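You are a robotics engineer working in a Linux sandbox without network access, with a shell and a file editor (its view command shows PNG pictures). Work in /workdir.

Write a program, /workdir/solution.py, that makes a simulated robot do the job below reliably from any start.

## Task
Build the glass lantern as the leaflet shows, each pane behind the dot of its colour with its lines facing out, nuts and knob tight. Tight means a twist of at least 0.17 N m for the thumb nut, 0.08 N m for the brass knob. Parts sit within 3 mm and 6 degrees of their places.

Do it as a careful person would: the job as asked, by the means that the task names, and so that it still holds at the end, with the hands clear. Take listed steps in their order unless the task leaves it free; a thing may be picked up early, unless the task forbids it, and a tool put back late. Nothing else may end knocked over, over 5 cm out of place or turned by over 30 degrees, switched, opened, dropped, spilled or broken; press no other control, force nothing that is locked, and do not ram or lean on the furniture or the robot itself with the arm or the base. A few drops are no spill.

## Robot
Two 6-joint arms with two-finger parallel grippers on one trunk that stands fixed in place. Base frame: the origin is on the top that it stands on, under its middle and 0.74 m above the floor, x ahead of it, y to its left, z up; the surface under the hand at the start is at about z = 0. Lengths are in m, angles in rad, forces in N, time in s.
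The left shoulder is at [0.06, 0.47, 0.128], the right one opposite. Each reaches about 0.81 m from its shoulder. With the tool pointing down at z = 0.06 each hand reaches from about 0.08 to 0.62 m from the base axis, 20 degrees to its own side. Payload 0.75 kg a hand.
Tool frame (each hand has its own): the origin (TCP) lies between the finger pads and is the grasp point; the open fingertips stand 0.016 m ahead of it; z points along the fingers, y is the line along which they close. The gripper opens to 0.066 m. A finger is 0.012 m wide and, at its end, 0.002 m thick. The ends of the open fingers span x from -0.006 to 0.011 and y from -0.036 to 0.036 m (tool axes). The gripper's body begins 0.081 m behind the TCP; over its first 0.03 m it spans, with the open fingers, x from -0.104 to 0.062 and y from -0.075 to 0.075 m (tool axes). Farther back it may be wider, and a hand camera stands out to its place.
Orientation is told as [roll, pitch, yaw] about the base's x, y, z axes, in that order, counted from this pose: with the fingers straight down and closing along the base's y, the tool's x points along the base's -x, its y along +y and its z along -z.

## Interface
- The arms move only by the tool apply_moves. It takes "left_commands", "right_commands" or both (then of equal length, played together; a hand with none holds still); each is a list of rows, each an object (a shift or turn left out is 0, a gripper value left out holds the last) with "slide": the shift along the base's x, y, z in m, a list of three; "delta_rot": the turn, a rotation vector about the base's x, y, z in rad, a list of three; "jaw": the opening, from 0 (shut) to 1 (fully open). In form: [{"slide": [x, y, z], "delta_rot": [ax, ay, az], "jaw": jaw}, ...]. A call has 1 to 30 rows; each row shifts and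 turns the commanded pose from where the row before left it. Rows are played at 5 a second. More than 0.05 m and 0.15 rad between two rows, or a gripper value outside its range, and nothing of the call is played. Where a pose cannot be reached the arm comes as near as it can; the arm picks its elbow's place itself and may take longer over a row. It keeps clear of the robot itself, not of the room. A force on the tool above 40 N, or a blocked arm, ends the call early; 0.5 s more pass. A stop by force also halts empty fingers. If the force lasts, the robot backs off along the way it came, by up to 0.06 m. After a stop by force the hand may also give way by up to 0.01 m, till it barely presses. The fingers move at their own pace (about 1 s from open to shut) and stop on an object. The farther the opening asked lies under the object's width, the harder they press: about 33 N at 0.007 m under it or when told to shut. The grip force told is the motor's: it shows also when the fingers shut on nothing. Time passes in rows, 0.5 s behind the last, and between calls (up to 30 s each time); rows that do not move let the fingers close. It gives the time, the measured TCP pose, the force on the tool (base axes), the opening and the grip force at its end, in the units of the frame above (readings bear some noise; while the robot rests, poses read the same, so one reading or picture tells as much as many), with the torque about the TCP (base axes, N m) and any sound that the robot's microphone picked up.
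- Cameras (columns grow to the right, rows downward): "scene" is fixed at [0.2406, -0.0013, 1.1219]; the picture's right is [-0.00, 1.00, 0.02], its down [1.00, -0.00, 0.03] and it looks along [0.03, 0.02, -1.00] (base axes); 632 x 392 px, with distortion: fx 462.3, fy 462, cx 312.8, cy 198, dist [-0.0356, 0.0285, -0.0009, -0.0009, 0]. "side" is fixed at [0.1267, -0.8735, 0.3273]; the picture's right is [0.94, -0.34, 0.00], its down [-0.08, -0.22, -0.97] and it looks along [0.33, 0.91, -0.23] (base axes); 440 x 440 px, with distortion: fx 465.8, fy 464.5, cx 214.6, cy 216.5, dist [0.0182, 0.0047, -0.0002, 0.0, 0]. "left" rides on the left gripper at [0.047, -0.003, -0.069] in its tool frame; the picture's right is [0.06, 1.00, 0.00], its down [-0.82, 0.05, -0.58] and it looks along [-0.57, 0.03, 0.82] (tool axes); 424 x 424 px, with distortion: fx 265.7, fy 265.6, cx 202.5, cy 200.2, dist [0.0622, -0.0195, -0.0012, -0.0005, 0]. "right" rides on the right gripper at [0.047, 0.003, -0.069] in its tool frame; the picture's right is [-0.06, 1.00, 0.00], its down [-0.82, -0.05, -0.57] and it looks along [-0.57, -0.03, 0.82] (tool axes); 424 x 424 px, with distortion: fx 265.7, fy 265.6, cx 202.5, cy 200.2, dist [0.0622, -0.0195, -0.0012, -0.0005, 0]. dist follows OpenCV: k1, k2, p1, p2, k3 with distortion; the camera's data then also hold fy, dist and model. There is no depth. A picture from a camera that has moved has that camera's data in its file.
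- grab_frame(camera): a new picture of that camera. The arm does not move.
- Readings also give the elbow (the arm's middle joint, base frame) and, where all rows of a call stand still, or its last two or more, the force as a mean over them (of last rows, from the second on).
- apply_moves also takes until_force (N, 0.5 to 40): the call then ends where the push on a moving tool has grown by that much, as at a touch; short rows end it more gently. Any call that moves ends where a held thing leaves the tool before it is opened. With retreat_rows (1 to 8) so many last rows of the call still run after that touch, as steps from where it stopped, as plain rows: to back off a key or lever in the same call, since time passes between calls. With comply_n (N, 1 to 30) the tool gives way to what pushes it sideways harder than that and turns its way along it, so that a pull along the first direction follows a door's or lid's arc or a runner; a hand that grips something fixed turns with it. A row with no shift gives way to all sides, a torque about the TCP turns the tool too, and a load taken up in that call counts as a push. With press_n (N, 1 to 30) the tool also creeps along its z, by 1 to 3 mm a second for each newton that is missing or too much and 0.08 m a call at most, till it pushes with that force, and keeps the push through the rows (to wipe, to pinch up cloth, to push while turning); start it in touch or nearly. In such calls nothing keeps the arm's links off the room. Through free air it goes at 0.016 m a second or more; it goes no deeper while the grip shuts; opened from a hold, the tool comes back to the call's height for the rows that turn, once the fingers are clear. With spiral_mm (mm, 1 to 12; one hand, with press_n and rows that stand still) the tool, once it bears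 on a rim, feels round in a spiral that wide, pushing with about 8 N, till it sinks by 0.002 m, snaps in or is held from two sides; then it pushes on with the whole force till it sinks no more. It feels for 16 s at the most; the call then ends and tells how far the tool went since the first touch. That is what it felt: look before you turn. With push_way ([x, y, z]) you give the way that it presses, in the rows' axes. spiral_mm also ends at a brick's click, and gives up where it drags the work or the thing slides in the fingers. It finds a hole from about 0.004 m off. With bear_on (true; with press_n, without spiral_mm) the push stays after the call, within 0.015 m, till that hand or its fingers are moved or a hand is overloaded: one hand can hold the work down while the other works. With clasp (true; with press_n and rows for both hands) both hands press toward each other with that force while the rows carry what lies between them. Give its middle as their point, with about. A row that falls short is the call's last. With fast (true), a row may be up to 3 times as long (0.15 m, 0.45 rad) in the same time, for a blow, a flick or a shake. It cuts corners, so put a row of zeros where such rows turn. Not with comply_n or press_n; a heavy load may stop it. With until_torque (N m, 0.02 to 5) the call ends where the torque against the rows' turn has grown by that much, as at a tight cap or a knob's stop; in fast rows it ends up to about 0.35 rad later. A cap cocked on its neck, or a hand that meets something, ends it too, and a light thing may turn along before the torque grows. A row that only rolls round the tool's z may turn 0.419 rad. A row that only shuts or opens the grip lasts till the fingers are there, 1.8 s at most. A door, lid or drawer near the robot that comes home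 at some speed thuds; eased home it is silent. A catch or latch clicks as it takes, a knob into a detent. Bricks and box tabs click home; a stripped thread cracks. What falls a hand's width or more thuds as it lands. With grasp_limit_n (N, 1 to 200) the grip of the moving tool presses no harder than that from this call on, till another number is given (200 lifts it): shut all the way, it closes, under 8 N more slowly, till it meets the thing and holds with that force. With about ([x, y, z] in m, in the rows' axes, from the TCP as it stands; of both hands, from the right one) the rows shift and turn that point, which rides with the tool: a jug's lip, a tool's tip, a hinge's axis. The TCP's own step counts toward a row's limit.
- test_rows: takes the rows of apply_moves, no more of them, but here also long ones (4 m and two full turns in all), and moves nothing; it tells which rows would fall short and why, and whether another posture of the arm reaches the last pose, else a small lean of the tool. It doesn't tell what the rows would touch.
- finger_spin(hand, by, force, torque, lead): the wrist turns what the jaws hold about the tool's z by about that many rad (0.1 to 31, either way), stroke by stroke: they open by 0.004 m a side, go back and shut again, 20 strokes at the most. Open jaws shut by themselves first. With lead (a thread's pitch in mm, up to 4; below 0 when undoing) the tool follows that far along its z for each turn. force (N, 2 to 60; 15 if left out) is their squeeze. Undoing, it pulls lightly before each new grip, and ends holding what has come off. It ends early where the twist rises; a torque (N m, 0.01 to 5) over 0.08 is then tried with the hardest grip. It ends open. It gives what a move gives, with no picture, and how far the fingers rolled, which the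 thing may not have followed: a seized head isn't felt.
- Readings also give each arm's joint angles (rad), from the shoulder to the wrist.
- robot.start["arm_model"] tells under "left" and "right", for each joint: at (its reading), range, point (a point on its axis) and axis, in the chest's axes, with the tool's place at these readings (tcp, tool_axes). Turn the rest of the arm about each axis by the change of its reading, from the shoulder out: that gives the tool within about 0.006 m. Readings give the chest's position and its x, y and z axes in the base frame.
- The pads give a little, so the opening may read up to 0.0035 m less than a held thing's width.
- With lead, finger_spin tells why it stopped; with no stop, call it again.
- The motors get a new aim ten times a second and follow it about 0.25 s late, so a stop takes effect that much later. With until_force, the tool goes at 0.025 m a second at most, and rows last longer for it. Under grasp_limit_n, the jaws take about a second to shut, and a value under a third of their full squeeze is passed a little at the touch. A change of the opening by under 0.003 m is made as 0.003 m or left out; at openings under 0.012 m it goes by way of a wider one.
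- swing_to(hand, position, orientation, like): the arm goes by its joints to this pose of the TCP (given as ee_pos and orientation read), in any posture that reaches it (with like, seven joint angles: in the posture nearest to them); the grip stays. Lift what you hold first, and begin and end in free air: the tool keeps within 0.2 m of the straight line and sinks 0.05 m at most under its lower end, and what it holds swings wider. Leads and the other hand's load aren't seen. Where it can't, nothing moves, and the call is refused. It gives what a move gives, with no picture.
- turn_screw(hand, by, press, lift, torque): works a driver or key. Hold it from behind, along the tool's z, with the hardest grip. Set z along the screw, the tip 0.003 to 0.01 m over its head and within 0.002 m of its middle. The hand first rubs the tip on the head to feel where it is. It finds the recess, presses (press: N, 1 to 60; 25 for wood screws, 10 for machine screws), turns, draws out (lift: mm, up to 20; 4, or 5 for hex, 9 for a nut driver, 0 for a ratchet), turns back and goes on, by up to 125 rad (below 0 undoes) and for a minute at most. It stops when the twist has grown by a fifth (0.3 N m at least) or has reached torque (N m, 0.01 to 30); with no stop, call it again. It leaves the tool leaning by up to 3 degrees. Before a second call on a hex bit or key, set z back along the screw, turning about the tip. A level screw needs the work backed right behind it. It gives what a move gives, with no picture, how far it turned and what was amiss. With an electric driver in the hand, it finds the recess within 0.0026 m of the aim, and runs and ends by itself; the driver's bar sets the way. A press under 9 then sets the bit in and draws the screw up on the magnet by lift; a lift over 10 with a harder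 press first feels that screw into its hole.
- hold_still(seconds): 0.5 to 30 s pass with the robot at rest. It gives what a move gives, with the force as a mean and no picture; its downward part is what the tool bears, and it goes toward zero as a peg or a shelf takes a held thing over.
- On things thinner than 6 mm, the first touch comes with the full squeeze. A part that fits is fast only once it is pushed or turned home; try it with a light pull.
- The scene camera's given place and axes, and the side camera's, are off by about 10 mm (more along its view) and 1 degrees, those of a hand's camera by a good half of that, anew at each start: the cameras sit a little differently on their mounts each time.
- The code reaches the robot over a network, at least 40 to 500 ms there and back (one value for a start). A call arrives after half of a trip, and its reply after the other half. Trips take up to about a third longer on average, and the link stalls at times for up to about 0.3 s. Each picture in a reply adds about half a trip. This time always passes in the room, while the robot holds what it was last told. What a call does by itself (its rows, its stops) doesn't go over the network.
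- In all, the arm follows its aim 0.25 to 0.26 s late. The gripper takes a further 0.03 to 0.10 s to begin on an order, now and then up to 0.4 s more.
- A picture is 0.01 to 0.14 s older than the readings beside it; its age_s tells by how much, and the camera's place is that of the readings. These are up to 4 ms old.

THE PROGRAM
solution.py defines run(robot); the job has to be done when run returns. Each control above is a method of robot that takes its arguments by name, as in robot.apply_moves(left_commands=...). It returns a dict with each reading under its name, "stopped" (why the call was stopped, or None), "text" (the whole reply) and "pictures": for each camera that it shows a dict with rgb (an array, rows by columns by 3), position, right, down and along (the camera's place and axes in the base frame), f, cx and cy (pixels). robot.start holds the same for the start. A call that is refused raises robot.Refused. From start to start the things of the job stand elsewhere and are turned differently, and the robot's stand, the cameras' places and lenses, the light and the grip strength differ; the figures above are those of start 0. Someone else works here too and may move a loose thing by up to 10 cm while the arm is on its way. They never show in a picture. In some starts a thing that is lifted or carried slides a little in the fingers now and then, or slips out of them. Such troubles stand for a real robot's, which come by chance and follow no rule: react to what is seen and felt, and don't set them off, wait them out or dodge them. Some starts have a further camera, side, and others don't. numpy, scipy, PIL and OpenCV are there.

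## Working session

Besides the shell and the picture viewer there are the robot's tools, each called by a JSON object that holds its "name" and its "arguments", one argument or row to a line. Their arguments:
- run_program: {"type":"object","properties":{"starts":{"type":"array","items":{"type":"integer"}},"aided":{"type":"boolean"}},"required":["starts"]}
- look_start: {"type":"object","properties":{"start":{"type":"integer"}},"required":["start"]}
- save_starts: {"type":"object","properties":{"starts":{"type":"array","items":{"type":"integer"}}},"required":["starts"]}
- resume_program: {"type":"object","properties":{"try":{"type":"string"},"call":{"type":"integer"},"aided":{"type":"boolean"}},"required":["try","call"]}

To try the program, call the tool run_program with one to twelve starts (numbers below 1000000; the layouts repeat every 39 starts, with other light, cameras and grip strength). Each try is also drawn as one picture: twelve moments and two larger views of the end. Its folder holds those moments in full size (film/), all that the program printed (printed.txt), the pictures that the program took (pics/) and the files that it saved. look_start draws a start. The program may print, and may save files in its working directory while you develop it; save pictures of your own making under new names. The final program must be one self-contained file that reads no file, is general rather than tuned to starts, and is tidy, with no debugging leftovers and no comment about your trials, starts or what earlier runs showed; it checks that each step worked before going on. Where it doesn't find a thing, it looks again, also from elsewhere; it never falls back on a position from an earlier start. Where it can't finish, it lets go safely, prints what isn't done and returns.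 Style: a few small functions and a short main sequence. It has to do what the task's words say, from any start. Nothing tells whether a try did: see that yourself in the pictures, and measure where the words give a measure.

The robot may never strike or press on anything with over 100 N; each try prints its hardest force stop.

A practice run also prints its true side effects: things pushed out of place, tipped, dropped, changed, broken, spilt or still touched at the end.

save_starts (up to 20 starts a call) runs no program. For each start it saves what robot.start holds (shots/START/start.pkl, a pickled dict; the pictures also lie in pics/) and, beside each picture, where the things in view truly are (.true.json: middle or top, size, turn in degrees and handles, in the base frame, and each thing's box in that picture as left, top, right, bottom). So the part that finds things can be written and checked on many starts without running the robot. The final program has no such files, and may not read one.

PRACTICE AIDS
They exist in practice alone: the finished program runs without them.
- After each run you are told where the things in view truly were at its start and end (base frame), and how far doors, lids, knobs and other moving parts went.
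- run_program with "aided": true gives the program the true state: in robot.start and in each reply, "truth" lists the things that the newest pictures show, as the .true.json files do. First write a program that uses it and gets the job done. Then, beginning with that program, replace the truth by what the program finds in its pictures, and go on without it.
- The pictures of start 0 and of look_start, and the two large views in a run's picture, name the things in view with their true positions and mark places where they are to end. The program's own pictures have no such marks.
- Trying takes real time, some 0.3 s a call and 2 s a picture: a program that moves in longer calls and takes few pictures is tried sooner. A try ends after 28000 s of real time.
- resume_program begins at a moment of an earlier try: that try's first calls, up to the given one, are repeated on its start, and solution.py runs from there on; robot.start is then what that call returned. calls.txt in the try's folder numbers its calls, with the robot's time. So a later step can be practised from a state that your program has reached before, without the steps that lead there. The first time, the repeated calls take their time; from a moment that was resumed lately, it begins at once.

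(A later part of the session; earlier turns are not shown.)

View /workdir/tmp/m1.png

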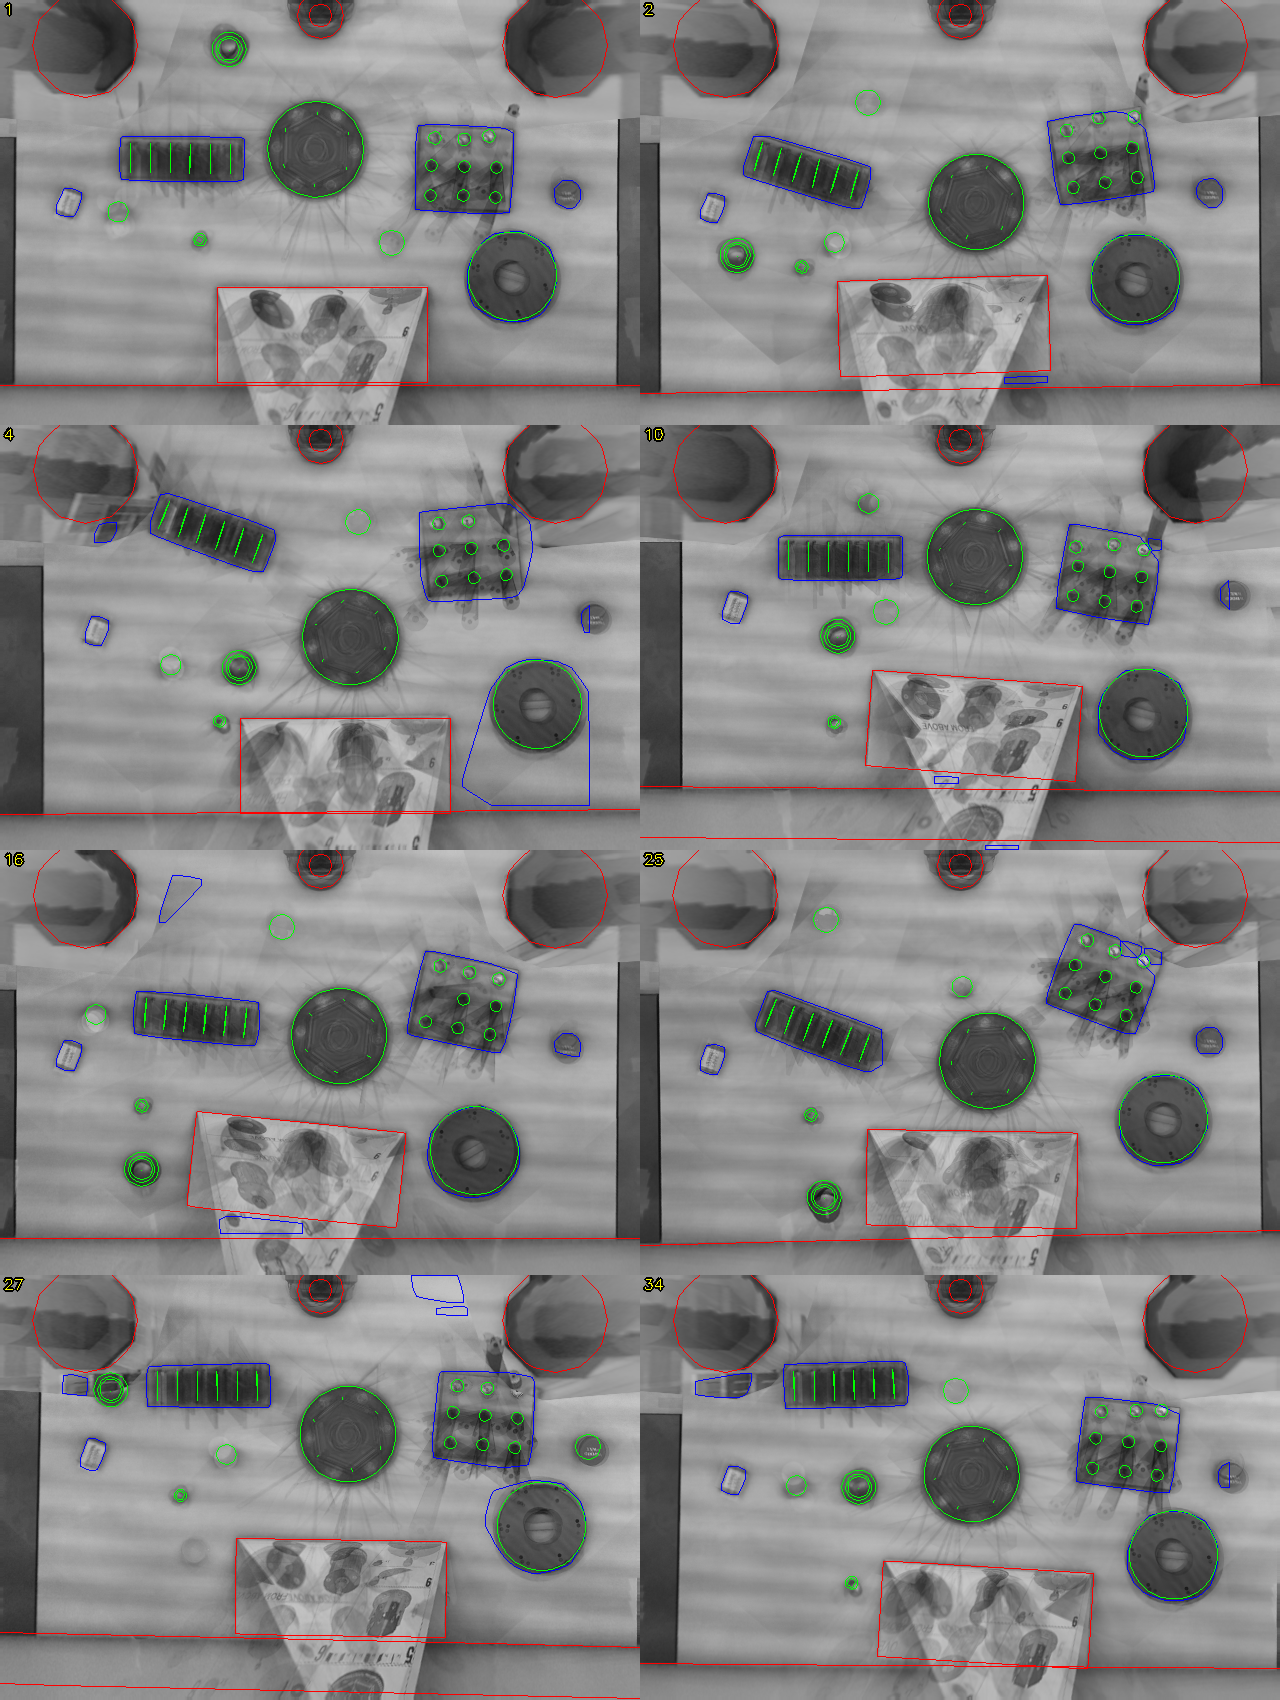

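```bash
cd /workdir && ls src dev tmp runs && wc -l src/*.py dev/*.py && cat build.sh py
```

```text
dev:
bundle.py
cal1.py
cal2.py
cal3.py
cal4.py
common.py
dims.py
e1.py
e2.py
e3.py
e4.py
e5.py
fric.py
hooks.py
lab.py
lag.py
lib0.py
mk.py
q1.py
q2.py
q3.py
q4.py
q5.py
top.py
trace.py
vis0.py
x1.py
x2.py
x3.py
x4.py
x5.py
x6.py
xlib.py
y1.py
y2.py

runs:
003_start0
004_start0
004_start1
004_start2
004_start3
005_start0
005_start5
006_start0
007_start0
007_start5
007_start6
008_start0
009_start0
009_start16
009_start25
009_start6
010_start0
011_start20
012_start0
012_start20
012_start41
013_start20
014_start20
015_start7
016_start42
016_start7
017_start7
018_start7
019_start7
020_start7
021_start1
021_start10
021_start16
021_start2
021_start25
021_start27
021_start34
021_start4

src:
a_geometry.py
b_arm.py
c_vision.py
d_shapes.py
e_calibrate.py
f_bench.py
g_find.py
h_handle.py

tmp:
a.py
blob.py
cal1.pkl
cal2.pkl
m1.png
m2.png
p.png
   141 src/a_geometry.py
   155 src/b_arm.py
   171 src/c_vision.py
   109 src/d_shapes.py
    61 src/e_calibrate.py
    73 src/f_bench.py
   240 src/g_find.py
   191 src/h_handle.py
    62 dev/bundle.py
    37 dev/cal1.py
    34 dev/cal2.py
    38 dev/cal3.py
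    30 dev/cal4.py
    54 dev/common.py
    69 dev/dims.py
    11 dev/e1.py
    12 dev/e2.py
    13 dev/e3.py
    28 dev/e4.py
    29 dev/e5.py
    39 dev/fric.py
    57 dev/hooks.py
    51 dev/lab.py
    26 dev/lag.py
    76 dev/lib0.py
     5 dev/mk.py
    12 dev/q1.py
    15 dev/q2.py
    14 dev/q3.py
    34 dev/q4.py
    13 dev/q5.py
    12 dev/top.py
    29 dev/trace.py
    88 dev/vis0.py
    70 dev/x1.py
   108 dev/x2.py
    32 dev/x3.py
    19 dev/x4.py
    17 dev/x5.py
    19 dev/x6.py
    48 dev/xlib.py
    58 dev/y1.py
    26 dev/y2.py
  2426 total
#!/bin/bash
# usage: build.sh [dev files...]   (no argument: the final program)
cd /workdir; cat src/*.py "$@" > solution.py; python3 -m py_compile solution.py && wc -l solution.py
#!/bin/bash
cd /workdir; rm -f tmp/m1.png; PYTHONPATH=$PYTHONPATH:/workdir python3 "$@"
```

```bash
cd /workdir && cat src/a_geometry.py src/b_arm.py
```

```text
"""Builds the glass lantern with two arms, guided by 3-D outline models fitted to the pictures.

Poses are 4 x 4 matrices in the base frame. A part's own origin is the middle of its underside.
"""
import collections
import copy
import functools
import itertools

import cv2
import numpy as np
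from numpy.linalg import inv, norm
from scipy import ndimage
from scipy.optimize import least_squares, linear_sum_assignment
from scipy.spatial import ConvexHull
from scipy.spatial.transform import Rotation

X, Y, Z = np.eye(3)
DOWN = np.diag([-1.0, 1.0, -1.0])
SIXTH = np.pi / 3


class Trouble(Exception):
    """A step did not work out."""


# ---------------------------------------------------------------- geometry

def rot(vector):
    return cv2.Rodrigues(np.array(vector, float))[0]


def pose(position=(0, 0, 0), axes=np.eye(3)):
    T = np.eye(4)
    T[:3, :3], T[:3, 3] = axes, position
    return T


def motion(six):
    return pose(six[:3], rot(six[3:]))


def six_of(T):
    return np.r_[T[:3, 3], Rotation.from_matrix(T[:3, :3]).as_rotvec()]


def upright(position, yaw=0.0):
    return pose(position, rot(Z * yaw))


def lifted(T, height):
    return pose(Z * height) @ T


def turned_about(T, pivot, vector):
    return pose(pivot, rot(vector)) @ pose(-pivot) @ T


def carry(T, points):
    return points @ T[:3, :3].T + T[:3, 3]


def heading(angle):
    return np.stack([np.cos(angle), np.sin(angle), np.zeros_like(angle)], -1)


def bearing(vector):
    return np.arctan2(vector[1], vector[0])


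def wrap(angle, period=2 * np.pi):
    return (angle + period / 2) % period - period / 2


def apart(A, B):
    """Level distance between the origins of two poses."""
    return norm(A[:2, 3] - B[:2, 3])


def tool_axes(azimuth, lean=np.zeros(3)):
    """Fingers down and the camera facing the azimuth, then tipped by the level rotation vector lean."""
    return rot(lean) @ rot(Z * azimuth) @ DOWN


def tipping(towards, angle):
    """The lean that points the fingers by an angle towards an azimuth."""
    return angle * heading(towards - np.pi / 2)


def lean_of(T):
    axis = np.cross(-Z, T[:3, 2])
    return axis * np.arctan2(norm(axis), -T[2, 2]) / max(norm(axis), 1e-12)


class Solid:
    """A convex body, kept as its bounding planes and as points along its edges."""

    def __init__(self, corners):
        corners = np.array(corners, float)
        hull = ConvexHull(corners)
        self.planes = hull.equations[np.unique(hull.equations.round(6), axis=0, return_index=True)[1]]
        touches = np.abs(corners @ self.planes[:, :3].T + self.planes[:, 3]) < 1e-6
        points = np.vstack([np.linspace(corners[i], corners[j], 2 + int(norm(corners[i] - corners[j]) / 0.01))
                            for i, j in itertools.combinations(hull.vertices, 2)
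                            if (touches[i] & touches[j]).sum() > 1])
        self.points = points[np.unique((points / 0.006).round(), axis=0, return_index=True)[1]]
        self.middle = corners.mean(0)
        self.radius = norm(corners - self.middle, axis=1).max()

    def at(self, T):
        moved = copy.copy(self)
        moved.planes, moved.points, moved.middle = self.planes @ inv(T), carry(T, self.points), carry(T, self.middle)
        return moved

    def distance(self, points):
        return (points @ self.planes[:, :3].T + self.planes[:, 3]).max(-1)

    def hides(self, points, eye, margin):
        """Which of the points lie behind the body, grown by the margin, as seen from the eye."""
        outside = points @ self.planes[:, :3].T + self.planes[:, 3] - margin
        rate = (eye - points) @ self.planes[:, :3].T
        crossing = -outside / np.where(rate == 0, 1e-12, rate)
        return np.where(rate < 0, crossing, 0).max(1).clip(0) < np.where(rate < 0, 1, crossing).min(1).clip(None, 1)


def box(xs, ys, zs):
    return Solid(list(itertools.product(xs, ys, zs)))


def lathe(profile, at=np.zeros(3), sides=12):
    """A convex body of revolution from (radius, height) pairs."""
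    around = heading(np.arange(sides) * 2 * np.pi / sides)
    return Solid(np.vstack([at + r * around + z * Z for r, z in profile]))


def gap(bodies, obstacles, enough=0.03):
    """The least distance between two lists of solids, as far as it is less than enough."""
    for a, b in itertools.product(bodies, obstacles):
        if b.distance(a.middle) - a.radius < enough and a.distance(b.middle) - b.radius < enough:
            enough = min(enough, a.distance(b.points).min(), b.distance(a.points).min())
    return enough


# ---------------------------------------------------------------- the arms

JOINT_LOW = np.array([-3.0, -1.5, 0.2, -2.8, 0.3, -2.95])
JOINT_HIGH = np.array([3.0, 1.36, 2.8, 2.8, 2.12, 2.95])
WRIST_REACH = 0.595
OPEN = 0.066
FINGER = Solid([(x * half, y, z) for half, ys, z in [(0.0065, (0, 0.002), 0.016), (0.03, (0.002, 0.025), -0.048),
                                                     (0.022, (0.002, 0.028), -0.081)] for x in (-1, 1) for y in ys])
HAND = [box((-0.033, 0.033), (-0.078, 0.078), (-0.112, -0.081)),
        box((-0.045, 0.045), (-0.05, 0.05), (-0.24, -0.112)),
        box((0.03, 0.063), (-0.013, 0.013), (-0.11, -0.066)),
        box((-0.105, -0.03), (-0.025, 0.025), (-0.15, -0.09))]


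def fingers(T, opening):
    return [FINGER.at(T @ pose(side * opening / 2 * Y, np.diag([side, side, 1]))) for side in (1, -1)]


def hand(T, opening):
    return fingers(T, opening) + [solid.at(T) for solid in HAND]


def friction(q):
    """The middle and the half width of the band within which a joint does not follow its command."""
    forearm = np.sin(q[1] + q[2])
    load = np.sin(q[1]) + forearm
    return (np.array([0, -15.3 * load, -5.8 * forearm, 0, 0, 0]) / 1000,
            np.array([2.2, 8.1 + 7.1 * load, 9.5, 2.5, 4.5, 2]) / 1000)


def rows_between(A, B):
    slide, turn = B[:3, 3] - A[:3, 3], six_of(B @ inv(A))[3:]
    count = 1 + int(max(norm(slide) / 0.048, norm(turn) / 0.145))
    return [{"slide": list(slide / count), "delta_rot": list(turn / count)} for _ in range(count)]


class Arm:
    """One arm, moved in true poses: its joint offsets and its friction are made up for here."""

    def __init__(self, robot, side):
        self.robot, self.side = robot, side
        model = robot.start["arm_model"][side]
        chain = np.vstack([np.array(model["point"])[[1, 3, 5]], model["tcp"]])
        self.shoulder = chain[0] + robot.start["chest position"]
        self.links = norm(np.diff(chain, axis=0), axis=1)
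        self.offsets, self.shift = np.zeros(6), np.zeros(3)
        self.sightings = []
        self.held = None
        self.grip = None
        self.read(robot.start)
        self.bracket = inv(self.tcp) @ camera_pose(robot.start["pictures"][side])
        self.mount = self.bracket
        self.aim, self.bias = self.q + friction(self.q)[0], np.zeros(6)

    def forward(self, q):
        T = pose(self.shoulder, rot(Z * q[0]) @ rot(Y * q[1])) @ pose(Z * self.links[0], rot(Y * q[2]))
        return T @ pose(Z * self.links[1], rot(Z * q[3]) @ rot(Y * q[4])) @ pose(Z * self.links[2], rot(Z * q[5]))

    def wrist(self, T):
        return T[:3, 3] - self.links[2] * T[:3, 2] - self.shoulder

    def joints(self, T):
        wrist, (upper, fore, _) = self.wrist(T), self.links
        elbow = np.arccos(np.clip((wrist @ wrist - upper ** 2 - fore ** 2) / (2 * upper * fore), -1, 1))
        pitch = np.arctan2(norm(wrist[:2]), wrist[2]) - np.arctan2(fore * np.sin(elbow), upper + fore * np.cos(elbow))
        M = (rot(Z * bearing(wrist)) @ rot(Y * (pitch + elbow))).T @ T[:3, :3]
        return np.array([bearing(wrist), pitch, elbow, np.arctan2(M[1, 2], M[0, 2]),
                         np.arccos(np.clip(M[2, 2], -1, 1)), np.arctan2(M[2, 1], -M[2, 0])])

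    def reaches(self, T):
        q = self.joints(T) - self.offsets
        return norm(self.wrist(T)) < WRIST_REACH + 0.001 and (JOINT_LOW < q).all() and (q < JOINT_HIGH).all()

    def within_reach(self, T, pivot=None):
        """The pose, tipped about the pivot just as far as the arm needs to get there."""
        pivot = T[:3, 3] if pivot is None else pivot
        for _ in range(40):
            wrist = self.wrist(T)
            excess = norm(wrist) - WRIST_REACH
            if excess < 1e-4:
                break
            gain = np.cross(wrist / norm(wrist), wrist + self.shoulder - pivot) * [1, 1, 0]
            T = turned_about(T, pivot, gain / norm(gain) * min(0.05, excess / norm(gain)))
        return T

    def radial(self, position):
        return bearing(position - self.shoulder)

    @property
    def tcp(self):
        return self.forward(self.q + self.offsets)

    def read(self, reply):
        axes = Rotation.from_euler("xyz", reply[self.side + "_orientation"]).as_matrix() @ DOWN
        self.reading = pose(reply[self.side + "_ee_pos"], axes)
        self.q = self.joints(pose(self.shift) @ self.reading)
        self.opening = reply[self.side + "_gripper_width"]
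        self.reply = reply
        self.carry_along()

    def carry_along(self):
        if self.held:
            self.held.pose = self.tcp @ self.grip

    def attitude(self, T):
        """A pose as position, lean and an azimuth that counts whole turns the way the wrist joint does."""
        lean, q = lean_of(T), self.joints(T)
        azimuth = bearing((rot(-lean) @ T[:3, :3] @ DOWN)[:, 0])
        return np.r_[T[:3, 3], lean, q[0] - q[5] + wrap(azimuth - q[0] + q[5])]

    def line(self, A, B, stride=0.035):
        """Evenly spaced poses from A (left out) to B."""
        a, b = self.attitude(A), self.attitude(B)
        count = 1 + int(max(norm((b - a)[:3]) / stride, norm((b - a)[3:]) / 0.12))
        return [self.within_reach(pose(s[:3], tool_axes(s[6], s[3:6]))) for s in np.linspace(a, b, count + 1)[1:]]

    def command(self, rows, **options):
        self.read(self.robot.apply_moves(**{self.side + "_commands": rows}, **options))
        if self.reply["stopped"]:
            self.aim = self.q
        return not self.reply["stopped"]

    def follow(self, path, opening=None, learn=0.3, **options):
        """Plays the poses, and learns this share of what the arm is left off the last one."""
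        rows, q = [], self.q
        for T in path:
            goal = self.joints(T) - self.offsets
            sag, band = friction(goal)
            aim = goal + sag + np.clip(20 * (goal - q), -band, band) + self.bias
            rows += rows_between(self.forward(self.aim), self.forward(aim))
            q, self.aim = (q + goal) / 2, aim
        rows += rows_between(pose(), pose())
        if opening is not None:
            rows[0]["jaw"] = opening / OPEN
        if not all(self.command(rows[first:first + 30], **options) for first in range(0, len(rows), 30)):
            return False
        self.bias = self.bias + learn * (goal - self.q)
        return True

    def go(self, *goals, stride=0.035, **options):
        """Moves in straight lines through the goals, easing into the last."""
        path = [self.tcp]
        for goal in goals:
            path += self.line(path[-1], goal, stride)
        a, b = self.attitude(path[-2]), self.attitude(path[-1])
        if norm(a - b) > 0.008:
            path[-1:-1] = [pose(s[:3], tool_axes(s[6], s[3:6])) for s in (b + 0.4 * (a - b), b + 0.1 * (a - b))]
        if not self.follow(path[1:], **options):
            raise Trouble(self.reply["stopped"])

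    def jaws(self, opening, force=None):
        limit = {} if force is None else {"grasp_limit_n": force}
        self.command([{"jaw": opening / OPEN}], **limit)
```

```bash
cd /workdir && cat src/c_vision.py src/d_shapes.py
```

```text
# ---------------------------------------------------------------- pictures

def camera_pose(picture):
    axes = np.array([picture["right"], picture["down"], picture["along"]]).T
    return pose(picture["position"], Rotation.from_matrix(axes).as_matrix())


def sample(image, uv):
    uv = uv.astype(np.float32)
    return cv2.remap(image, uv[..., 0], uv[..., 1], cv2.INTER_CUBIC, borderMode=cv2.BORDER_REPLICATE)


def grain_of(image, faint):
    """How clearly an edge runs through each pixel, as a vector at twice the angle of its normal."""
    smooth = np.log(cv2.GaussianBlur(image.clip(0), (0, 0), 0.7) + 40)
    gx, gy = (cv2.Sobel(smooth, cv2.CV_32F, *order) for order in ((1, 0), (0, 1)))
    xx, yy, xy = (cv2.transform(a * b, np.ones((1, 3))) for a, b in ((gx, gx), (gy, gy), (gx, gy)))
    return np.dstack([xx - yy, 2 * xy]) / (xx + yy + faint)[..., None]


def tint_of(rgb):
    """Red over green, green over blue, and brightness, as logarithms."""
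    return np.log(rgb.clip(0) + 12) @ np.array([[1, 0, 0], [-1, 1, 1], [0, -1, 0]], np.float32)


class View:
    """A picture with its lens, its camera's pose and the bodies that may hide what is behind them."""

    def __init__(self, picture):
        self.image = picture["rgb"].astype(np.float32)
        self.focal = np.array([picture["f"], picture.get("fy", picture["f"])])
        self.centre = np.array([picture["cx"], picture["cy"]])
        self.distortion = np.array(picture.get("dist", np.zeros(5)), float)
        self.pose = camera_pose(picture)
        self.blinds = []

    def project(self, points):
        p = carry(inv(self.pose), points)
        x, y = np.moveaxis(p[..., :2] / np.maximum(p[..., 2:], 1e-3), -1, 0).clip(-3, 3)
        k1, k2, p1, p2, k3 = self.distortion
        r = np.minimum(x * x + y * y, 2)
        bulge = 1 + r * (k1 + r * (k2 + r * k3))
        return self.centre + self.focal * np.stack([x * bulge + 2 * p1 * x * y + p2 * (r + 2 * x * x),
                                                    y * bulge + 2 * p2 * x * y + p1 * (r + 2 * y * y)], -1)

    def rays(self, uv):
        flat = cv2.undistortPoints(((uv - self.centre) / self.focal).reshape(-1, 1, 2), np.eye(3), self.distortion)
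        return np.c_[flat.reshape(-1, 2), np.ones(len(flat))] @ self.pose[:3, :3].T

    def grain(self):
        return cv2.GaussianBlur(grain_of(self.image, 0.1), (0, 0), 1.2)

    def unhidden(self):
        """A mask of the pixels that the blinds leave free."""
        height, width = self.image.shape[:2]
        uv = np.stack(np.meshgrid(np.arange(2.0, width, 4), np.arange(2.0, height, 4)), -1)
        free = self.shows(self.pose[:3, 3] + self.rays(uv)).reshape(uv.shape[:2]).astype(np.float32)
        return cv2.resize(cv2.erode(free, np.ones((3, 3))), (width, height))

    def frames(self, uv):
        return ((uv > 3) & (uv < np.array(self.image.shape[1::-1]) - 4)).all(-1)

    def shows(self, points, others=()):
        seen = self.frames(self.project(points))
        for solid in self.blinds + list(others):
            seen[seen] = ~solid.hides(points[seen], self.pose[:3, 3], 0.0015 if solid in self.blinds else 0.0005)
        return seen


# An outline is an array with a row for each point on an edge: the point, the edge's direction, a direction
# across it, and whether the picture gets brighter (1) or darker (-1) that way, or may do either (0).

def circle(radius, height, count, change=0, at=np.zeros(3)):
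    angles = (np.arange(count) + 0.5) * 2 * np.pi / count
    out = heading(angles)
    return np.c_[at + radius * out + height * Z, heading(angles + np.pi / 2), out, np.full(count, change)]


def segment(a, b, across, count, change=0):
    a, b = np.array(a, float), np.array(b, float)
    share = (np.arange(count)[:, None] + 0.5) / count
    return np.c_[a + share * (b - a), np.tile(np.r_[(b - a) / norm(b - a), across, change], (count, 1))]


def flanks(profile, eye, count, change=0, at=np.zeros(3)):
    """The silhouette of a body of revolution."""
    lines, eye = [np.zeros((0, 10))], eye - at
    for (r0, z0), (r1, z1) in zip(profile, profile[1:]):
        cosine = (r0 + (r1 - r0) * (eye[2] - z0) / (z1 - z0 + 1e-9)) / (norm(eye[:2]) + 1e-9)
        for side in (1, -1) if abs(cosine) < 1 else ():
            out = heading(bearing(eye) + side * np.arccos(cosine))
            lines.append(segment(at + r0 * out + z0 * Z, at + r1 * out + z1 * Z, out, count, change))
    return np.vstack(lines)


def outline_in(view, shape, T, others=()):
    """What a view shows of a shape's outline at a pose: points, pixels, normals and brightness changes."""
    eye = carry(inv(T), view.pose[:3, 3])
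    outline = shape.outline(eye)
    for solid in () if shape.clear else shape.solids:
        outline = outline[~solid.hides(outline[:, :3], eye, -0.0002)]
    outline = outline[view.shows(carry(T, outline[:, :3]), others)]
    points = carry(T, outline[:, :3])
    uv = view.project(points)
    along, across = (view.project(points + 1e-4 * outline[:, i:i + 3] @ T[:3, :3].T) - uv for i in (3, 6))
    normal = along[:, ::-1] * [1, -1] / (norm(along, axis=1, keepdims=True) + 1e-12)
    return points, uv, normal * np.where((normal * across).sum(1) < 0, -1, 1)[:, None], outline[:, 9]


def nearest_edges(view, uv, normal, change, span):
    """For each pixel, how far along its normal the likeliest edge lies, and how clear that edge is."""
    steps = np.arange(-span - 1, span + 1.01, 0.5)
    line = uv[:, None] + steps[:, None] * normal[:, None]
    profile = sum(sample(view.image, line + side * normal[:, None, ::-1] * [1, -1]) for side in (-1, 0, 1)) / 3
    slope = profile[:, 2:] - profile[:, :-2]
    strength = norm(slope, axis=2) * (change[:, None] * slope.sum(2) >= 0)
    strength *= 100 / (profile[:, 1:-1].max(2).clip(0) + 40)
    before, peak, after, steps = strength[:, :-2], strength[:, 1:-1], strength[:, 2:], steps[2:-2]
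    score = np.minimum(peak, 25) * ((peak >= before) & (peak > after)) * np.exp(-(steps / span) ** 2)
    best = np.arange(len(uv)), score.argmax(1)
    bend = np.minimum(before[best] - 2 * peak[best] + after[best], -1e-6)
    clarity = np.clip((peak[best] - 3) / 12, 0, 1) * (score[best] > 0)
    return (steps[best[1]] + 0.25 * (before[best] - after[best]) / bend) * (clarity > 0), clarity


def fit(views, shape, T, freedom, frame=None, spans=(8, 5, 3, 2, 2), others=()):
    """Shifts and turns a pose till the shape's outline lies on the edges in the views.

    The freedom is the expected error along and about the frame's axes. Gives the new pose, the share of the
    outline that found an edge, and the information matrix."""
    frame = T if frame is None else frame
    local, prior, x = inv(frame) @ T, np.diag(1 / np.array(freedom) ** 2), np.zeros(6)
    for span in spans:
        moved, rows = frame @ motion(x), []
        for view in views:
            points, uv, normal, change = outline_in(view, shape, moved @ local, others)
            if len(points):
                pull = np.stack([((view.project(points + 1e-5 * axis) - uv) * normal).sum(1) / 1e-5
                                 for axis in moved[:3, :3].T], 1)
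                rows.append(np.c_[pull, np.cross(carry(inv(moved), points), pull),
                                  np.stack(nearest_edges(view, uv, normal, change, span), 1)])
        if sum(map(len, rows)) < 10:
            return T, 0.0, prior
        rows = np.vstack(rows)
        J, offset, clarity, dx = rows[:, :6], rows[:, 6], rows[:, 7], np.zeros(6)
        for _ in range(4):
            weight = 2 * clarity / (1 + (3 * (offset - J @ dx) / span) ** 2) ** 2
            information = J.T @ (J * weight[:, None]) + prior
            dx = np.linalg.solve(information, J.T @ (weight * offset) - prior @ x)
        x += dx
    return frame @ motion(x) @ local, np.mean((np.abs(offset - J @ dx) < 1) * np.sqrt(clarity)), information


def scan(views, shape, T, reach, others=(), count=4):
    """The shifts of a pose, up to the reach along each axis, that put most of the outline on edges."""
    step = min(3 * norm(view.pose[:3, 3] - carry(T, shape.solids[0].middle)) / view.focal[0] for view in views)
    axes = [np.linspace(-r, r, 1 + 2 * min(int(r / step + 0.5), 16)) * (r > step / 2) for r in reach]
    shifts = np.stack(np.meshgrid(*axes, indexing="ij"), -1)
    score = np.zeros(shifts.shape[:3])
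    for view in views:
        points, _, normal, _ = outline_in(view, shape, T, others)
        for point, (nx, ny) in list(zip(points, normal))[::1 + len(points) // 150]:
            u, v = np.moveaxis(view.project(point + shifts).round().astype(int), -1, 0)
            grain = view.grain[v.clip(0, len(view.grain) - 1), u.clip(0, view.grain.shape[1] - 1)]
            score += grain @ [nx * nx - ny * ny, 2 * nx * ny]
    peaks = score == ndimage.maximum_filter(score, 3)
    return [pose(shift) @ T for shift in shifts[peaks][np.argsort(-score[peaks])[:count]]]


# ---------------------------------------------------------------- the parts

COLOURS = ["red", "orange", "yellow", "green", "blue", "purple"]
BASE_RADIUS, BASE_TOP, RAIL_TOP = 0.0954, 0.02, 0.0246
POST_HEIGHT, PANE_HEIGHT, RING_HEIGHT = 0.106, 0.1, 0.008
ROD_CIRCLE = 0.072
PANE_CIRCLE = ROD_CIRCLE * np.cos(SIXTH / 2)
RODS = [ROD_CIRCLE * heading((k + 0.5) * SIXTH) for k in range(6)]
ROD_TOPS = [0.131, 0.143] * 3


class Shape:
    def __init__(self, outline, *solids, clear=False):
        self.outline, self.solids, self.clear = outline, solids, clear


def base_outline(eye):
    rim = circle(BASE_RADIUS, BASE_TOP - 0.0033, 90, 1)
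    rim[(rim[:, 6:9] * (eye - rim[:, :3])).sum(1) > 0, 2] = 0.0017
    lines = [rim]
    for k in range(6):
        out, along = heading(k * SIXTH), heading(k * SIXTH + np.pi / 2)
        lines.append(circle(0.0096, BASE_TOP + 0.0003, 14, -1, 0.08 * out))
        for side in (1, -1):
            middle = (PANE_CIRCLE + side * 0.002) * out + RAIL_TOP * Z
            lines.append(segment(middle - 0.026 * along, middle + 0.026 * along, side * out, 8, -1))
    return np.vstack(lines)


def post_outline(eye):
    """The grooves open a sixth of a turn to either side of the post's x axis."""
    skin = np.vstack([circle(0.012, POST_HEIGHT, 40), circle(0.012, 0, 24),
                      flanks([(0.012, 0), (0.012, POST_HEIGHT)], eye, 20)])
    lines, top = [circle(0.0034, POST_HEIGHT, 14, 1)], POST_HEIGHT * Z
    for angle in (SIXTH, -SIXTH):
        out, along = heading(angle), heading(angle + np.pi / 2)
        skin = skin[skin[:, 6:9] @ out < 0.95]
        lines.append(segment(0.006 * out - 0.003 * along + top, 0.006 * out + 0.003 * along + top, out, 6))
        for wall in (0.0035 * along, -0.0035 * along):
            lines.append(segment(0.0067 * out + wall + top, 0.011 * out + wall + top, -wall / norm(wall), 6))
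            lines.append(segment(0.0115 * out + wall, 0.0115 * out + wall + top, -wall / norm(wall), 6))
    return np.vstack(lines + [skin])


def pane_outline(eye):
    """The lined face looks along the pane's y axis."""
    lines, top = [], PANE_HEIGHT * Z
    for side in (1, -1):
        face, end = side * 0.003 * Y, side * 0.029 * X
        for level in (0 * Z, top):
            lines.append(segment(level + face - 0.028 * X, level + face + 0.028 * X, side * Y, 16))
            lines.append(segment(level + end - 0.002 * Y, level + end + 0.002 * Y, side * X, 4))
        lines += [segment(end + edge, end + edge + top, side * X, 12) for edge in (face, -face)]
    return np.vstack(lines)


def ring_outline(eye):
    lines = [circle(0.088, RING_HEIGHT, 72), circle(0.088, 0, 48), circle(0.0267, RING_HEIGHT, 32)]
    return np.vstack(lines + [circle(0.0036, RING_HEIGHT, 10, 1, rod) for rod in RODS])


def cup_outline(eye):
    foot = circle(0.0242, 0, 36)
    return np.vstack([foot[foot[:, 6:9] @ eye > 0.025], circle(0.025, 0.032, 36), circle(0.0219, 0.032, 36),
                      circle(0.022, 0.0055, 36), flanks([(0.0242, 0), (0.025, 0.032)], eye, 8)])


def turned_shape(profiles, circles):
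    """A shape from convex (radius, height) profiles and its sharp rims as (radius, height)."""
    rims = [circle(r, z, 12 + int(r * 900)) for r, z in circles]
    return Shape(lambda eye: np.vstack(rims + [flanks(profile, eye, 8) for profile in profiles]),
                 *[lathe(profile, sides=16) for profile in profiles])


SHAPES = {
    "base": Shape(base_outline, lathe([(BASE_RADIUS, 0), (BASE_RADIUS, BASE_TOP - 0.0033)], sides=24),
                  *[lathe([(0.003, BASE_TOP), (0.003, top)], rod, 6) for rod, top in zip(RODS, ROD_TOPS)]),
    "cup": Shape(cup_outline, lathe([(0.0242, 0), (0.025, 0.032)], sides=16), clear=True),
    "candle": turned_shape([[(0.02, 0), (0.02, 0.0485)]], [(0.02, 0), (0.02, 0.0485)]),
    "post": Shape(post_outline, lathe([(0.012, 0), (0.012, POST_HEIGHT)])),
    "pane": Shape(pane_outline, box((-0.029, 0.029), (-0.003, 0.003), (0, PANE_HEIGHT))),
    "ring": Shape(ring_outline, lathe([(0.088, 0), (0.088, RING_HEIGHT)], sides=36)),
    "nut": turned_shape([[(0.0125, 0), (0.0125, 0.012)]], [(0.0125, 0), (0.0125, 0.012), (0.003, 0.012)]),
    "cap": turned_shape([[(0.034, 0.006), (0.034, 0.0075)], [(0.0213, 0), (0.0213, 0.0267)],
                         [(0.026, 0.0267), (0.003, 0.0376)], [(0.003, 0.0376), (0.003, 0.0445)]],
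                        [(0.034, 0.0075), (0.026, 0.0267)]),
    "knob": turned_shape([[(0.0085, 0), (0.0085, 0.0105)], [(0.0125, 0.0105), (0.0125, 0.023), (0.001, 0.0295)]],
                         [(0.0085, 0), (0.0125, 0.0105), (0.0125, 0.023)]),
}


class Part:
    def __init__(self, kind, T, colour=None):
        self.kind, self.pose, self.colour = kind, T, colour
        self.seated = kind == "base"

    @property
    def shape(self):
        return SHAPES[self.kind]

    @property
    def solids(self):
        return [solid.at(self.pose) for solid in self.shape.solids]


def solids_of(parts):
    return [solid for part in parts for solid in part.solids]
```

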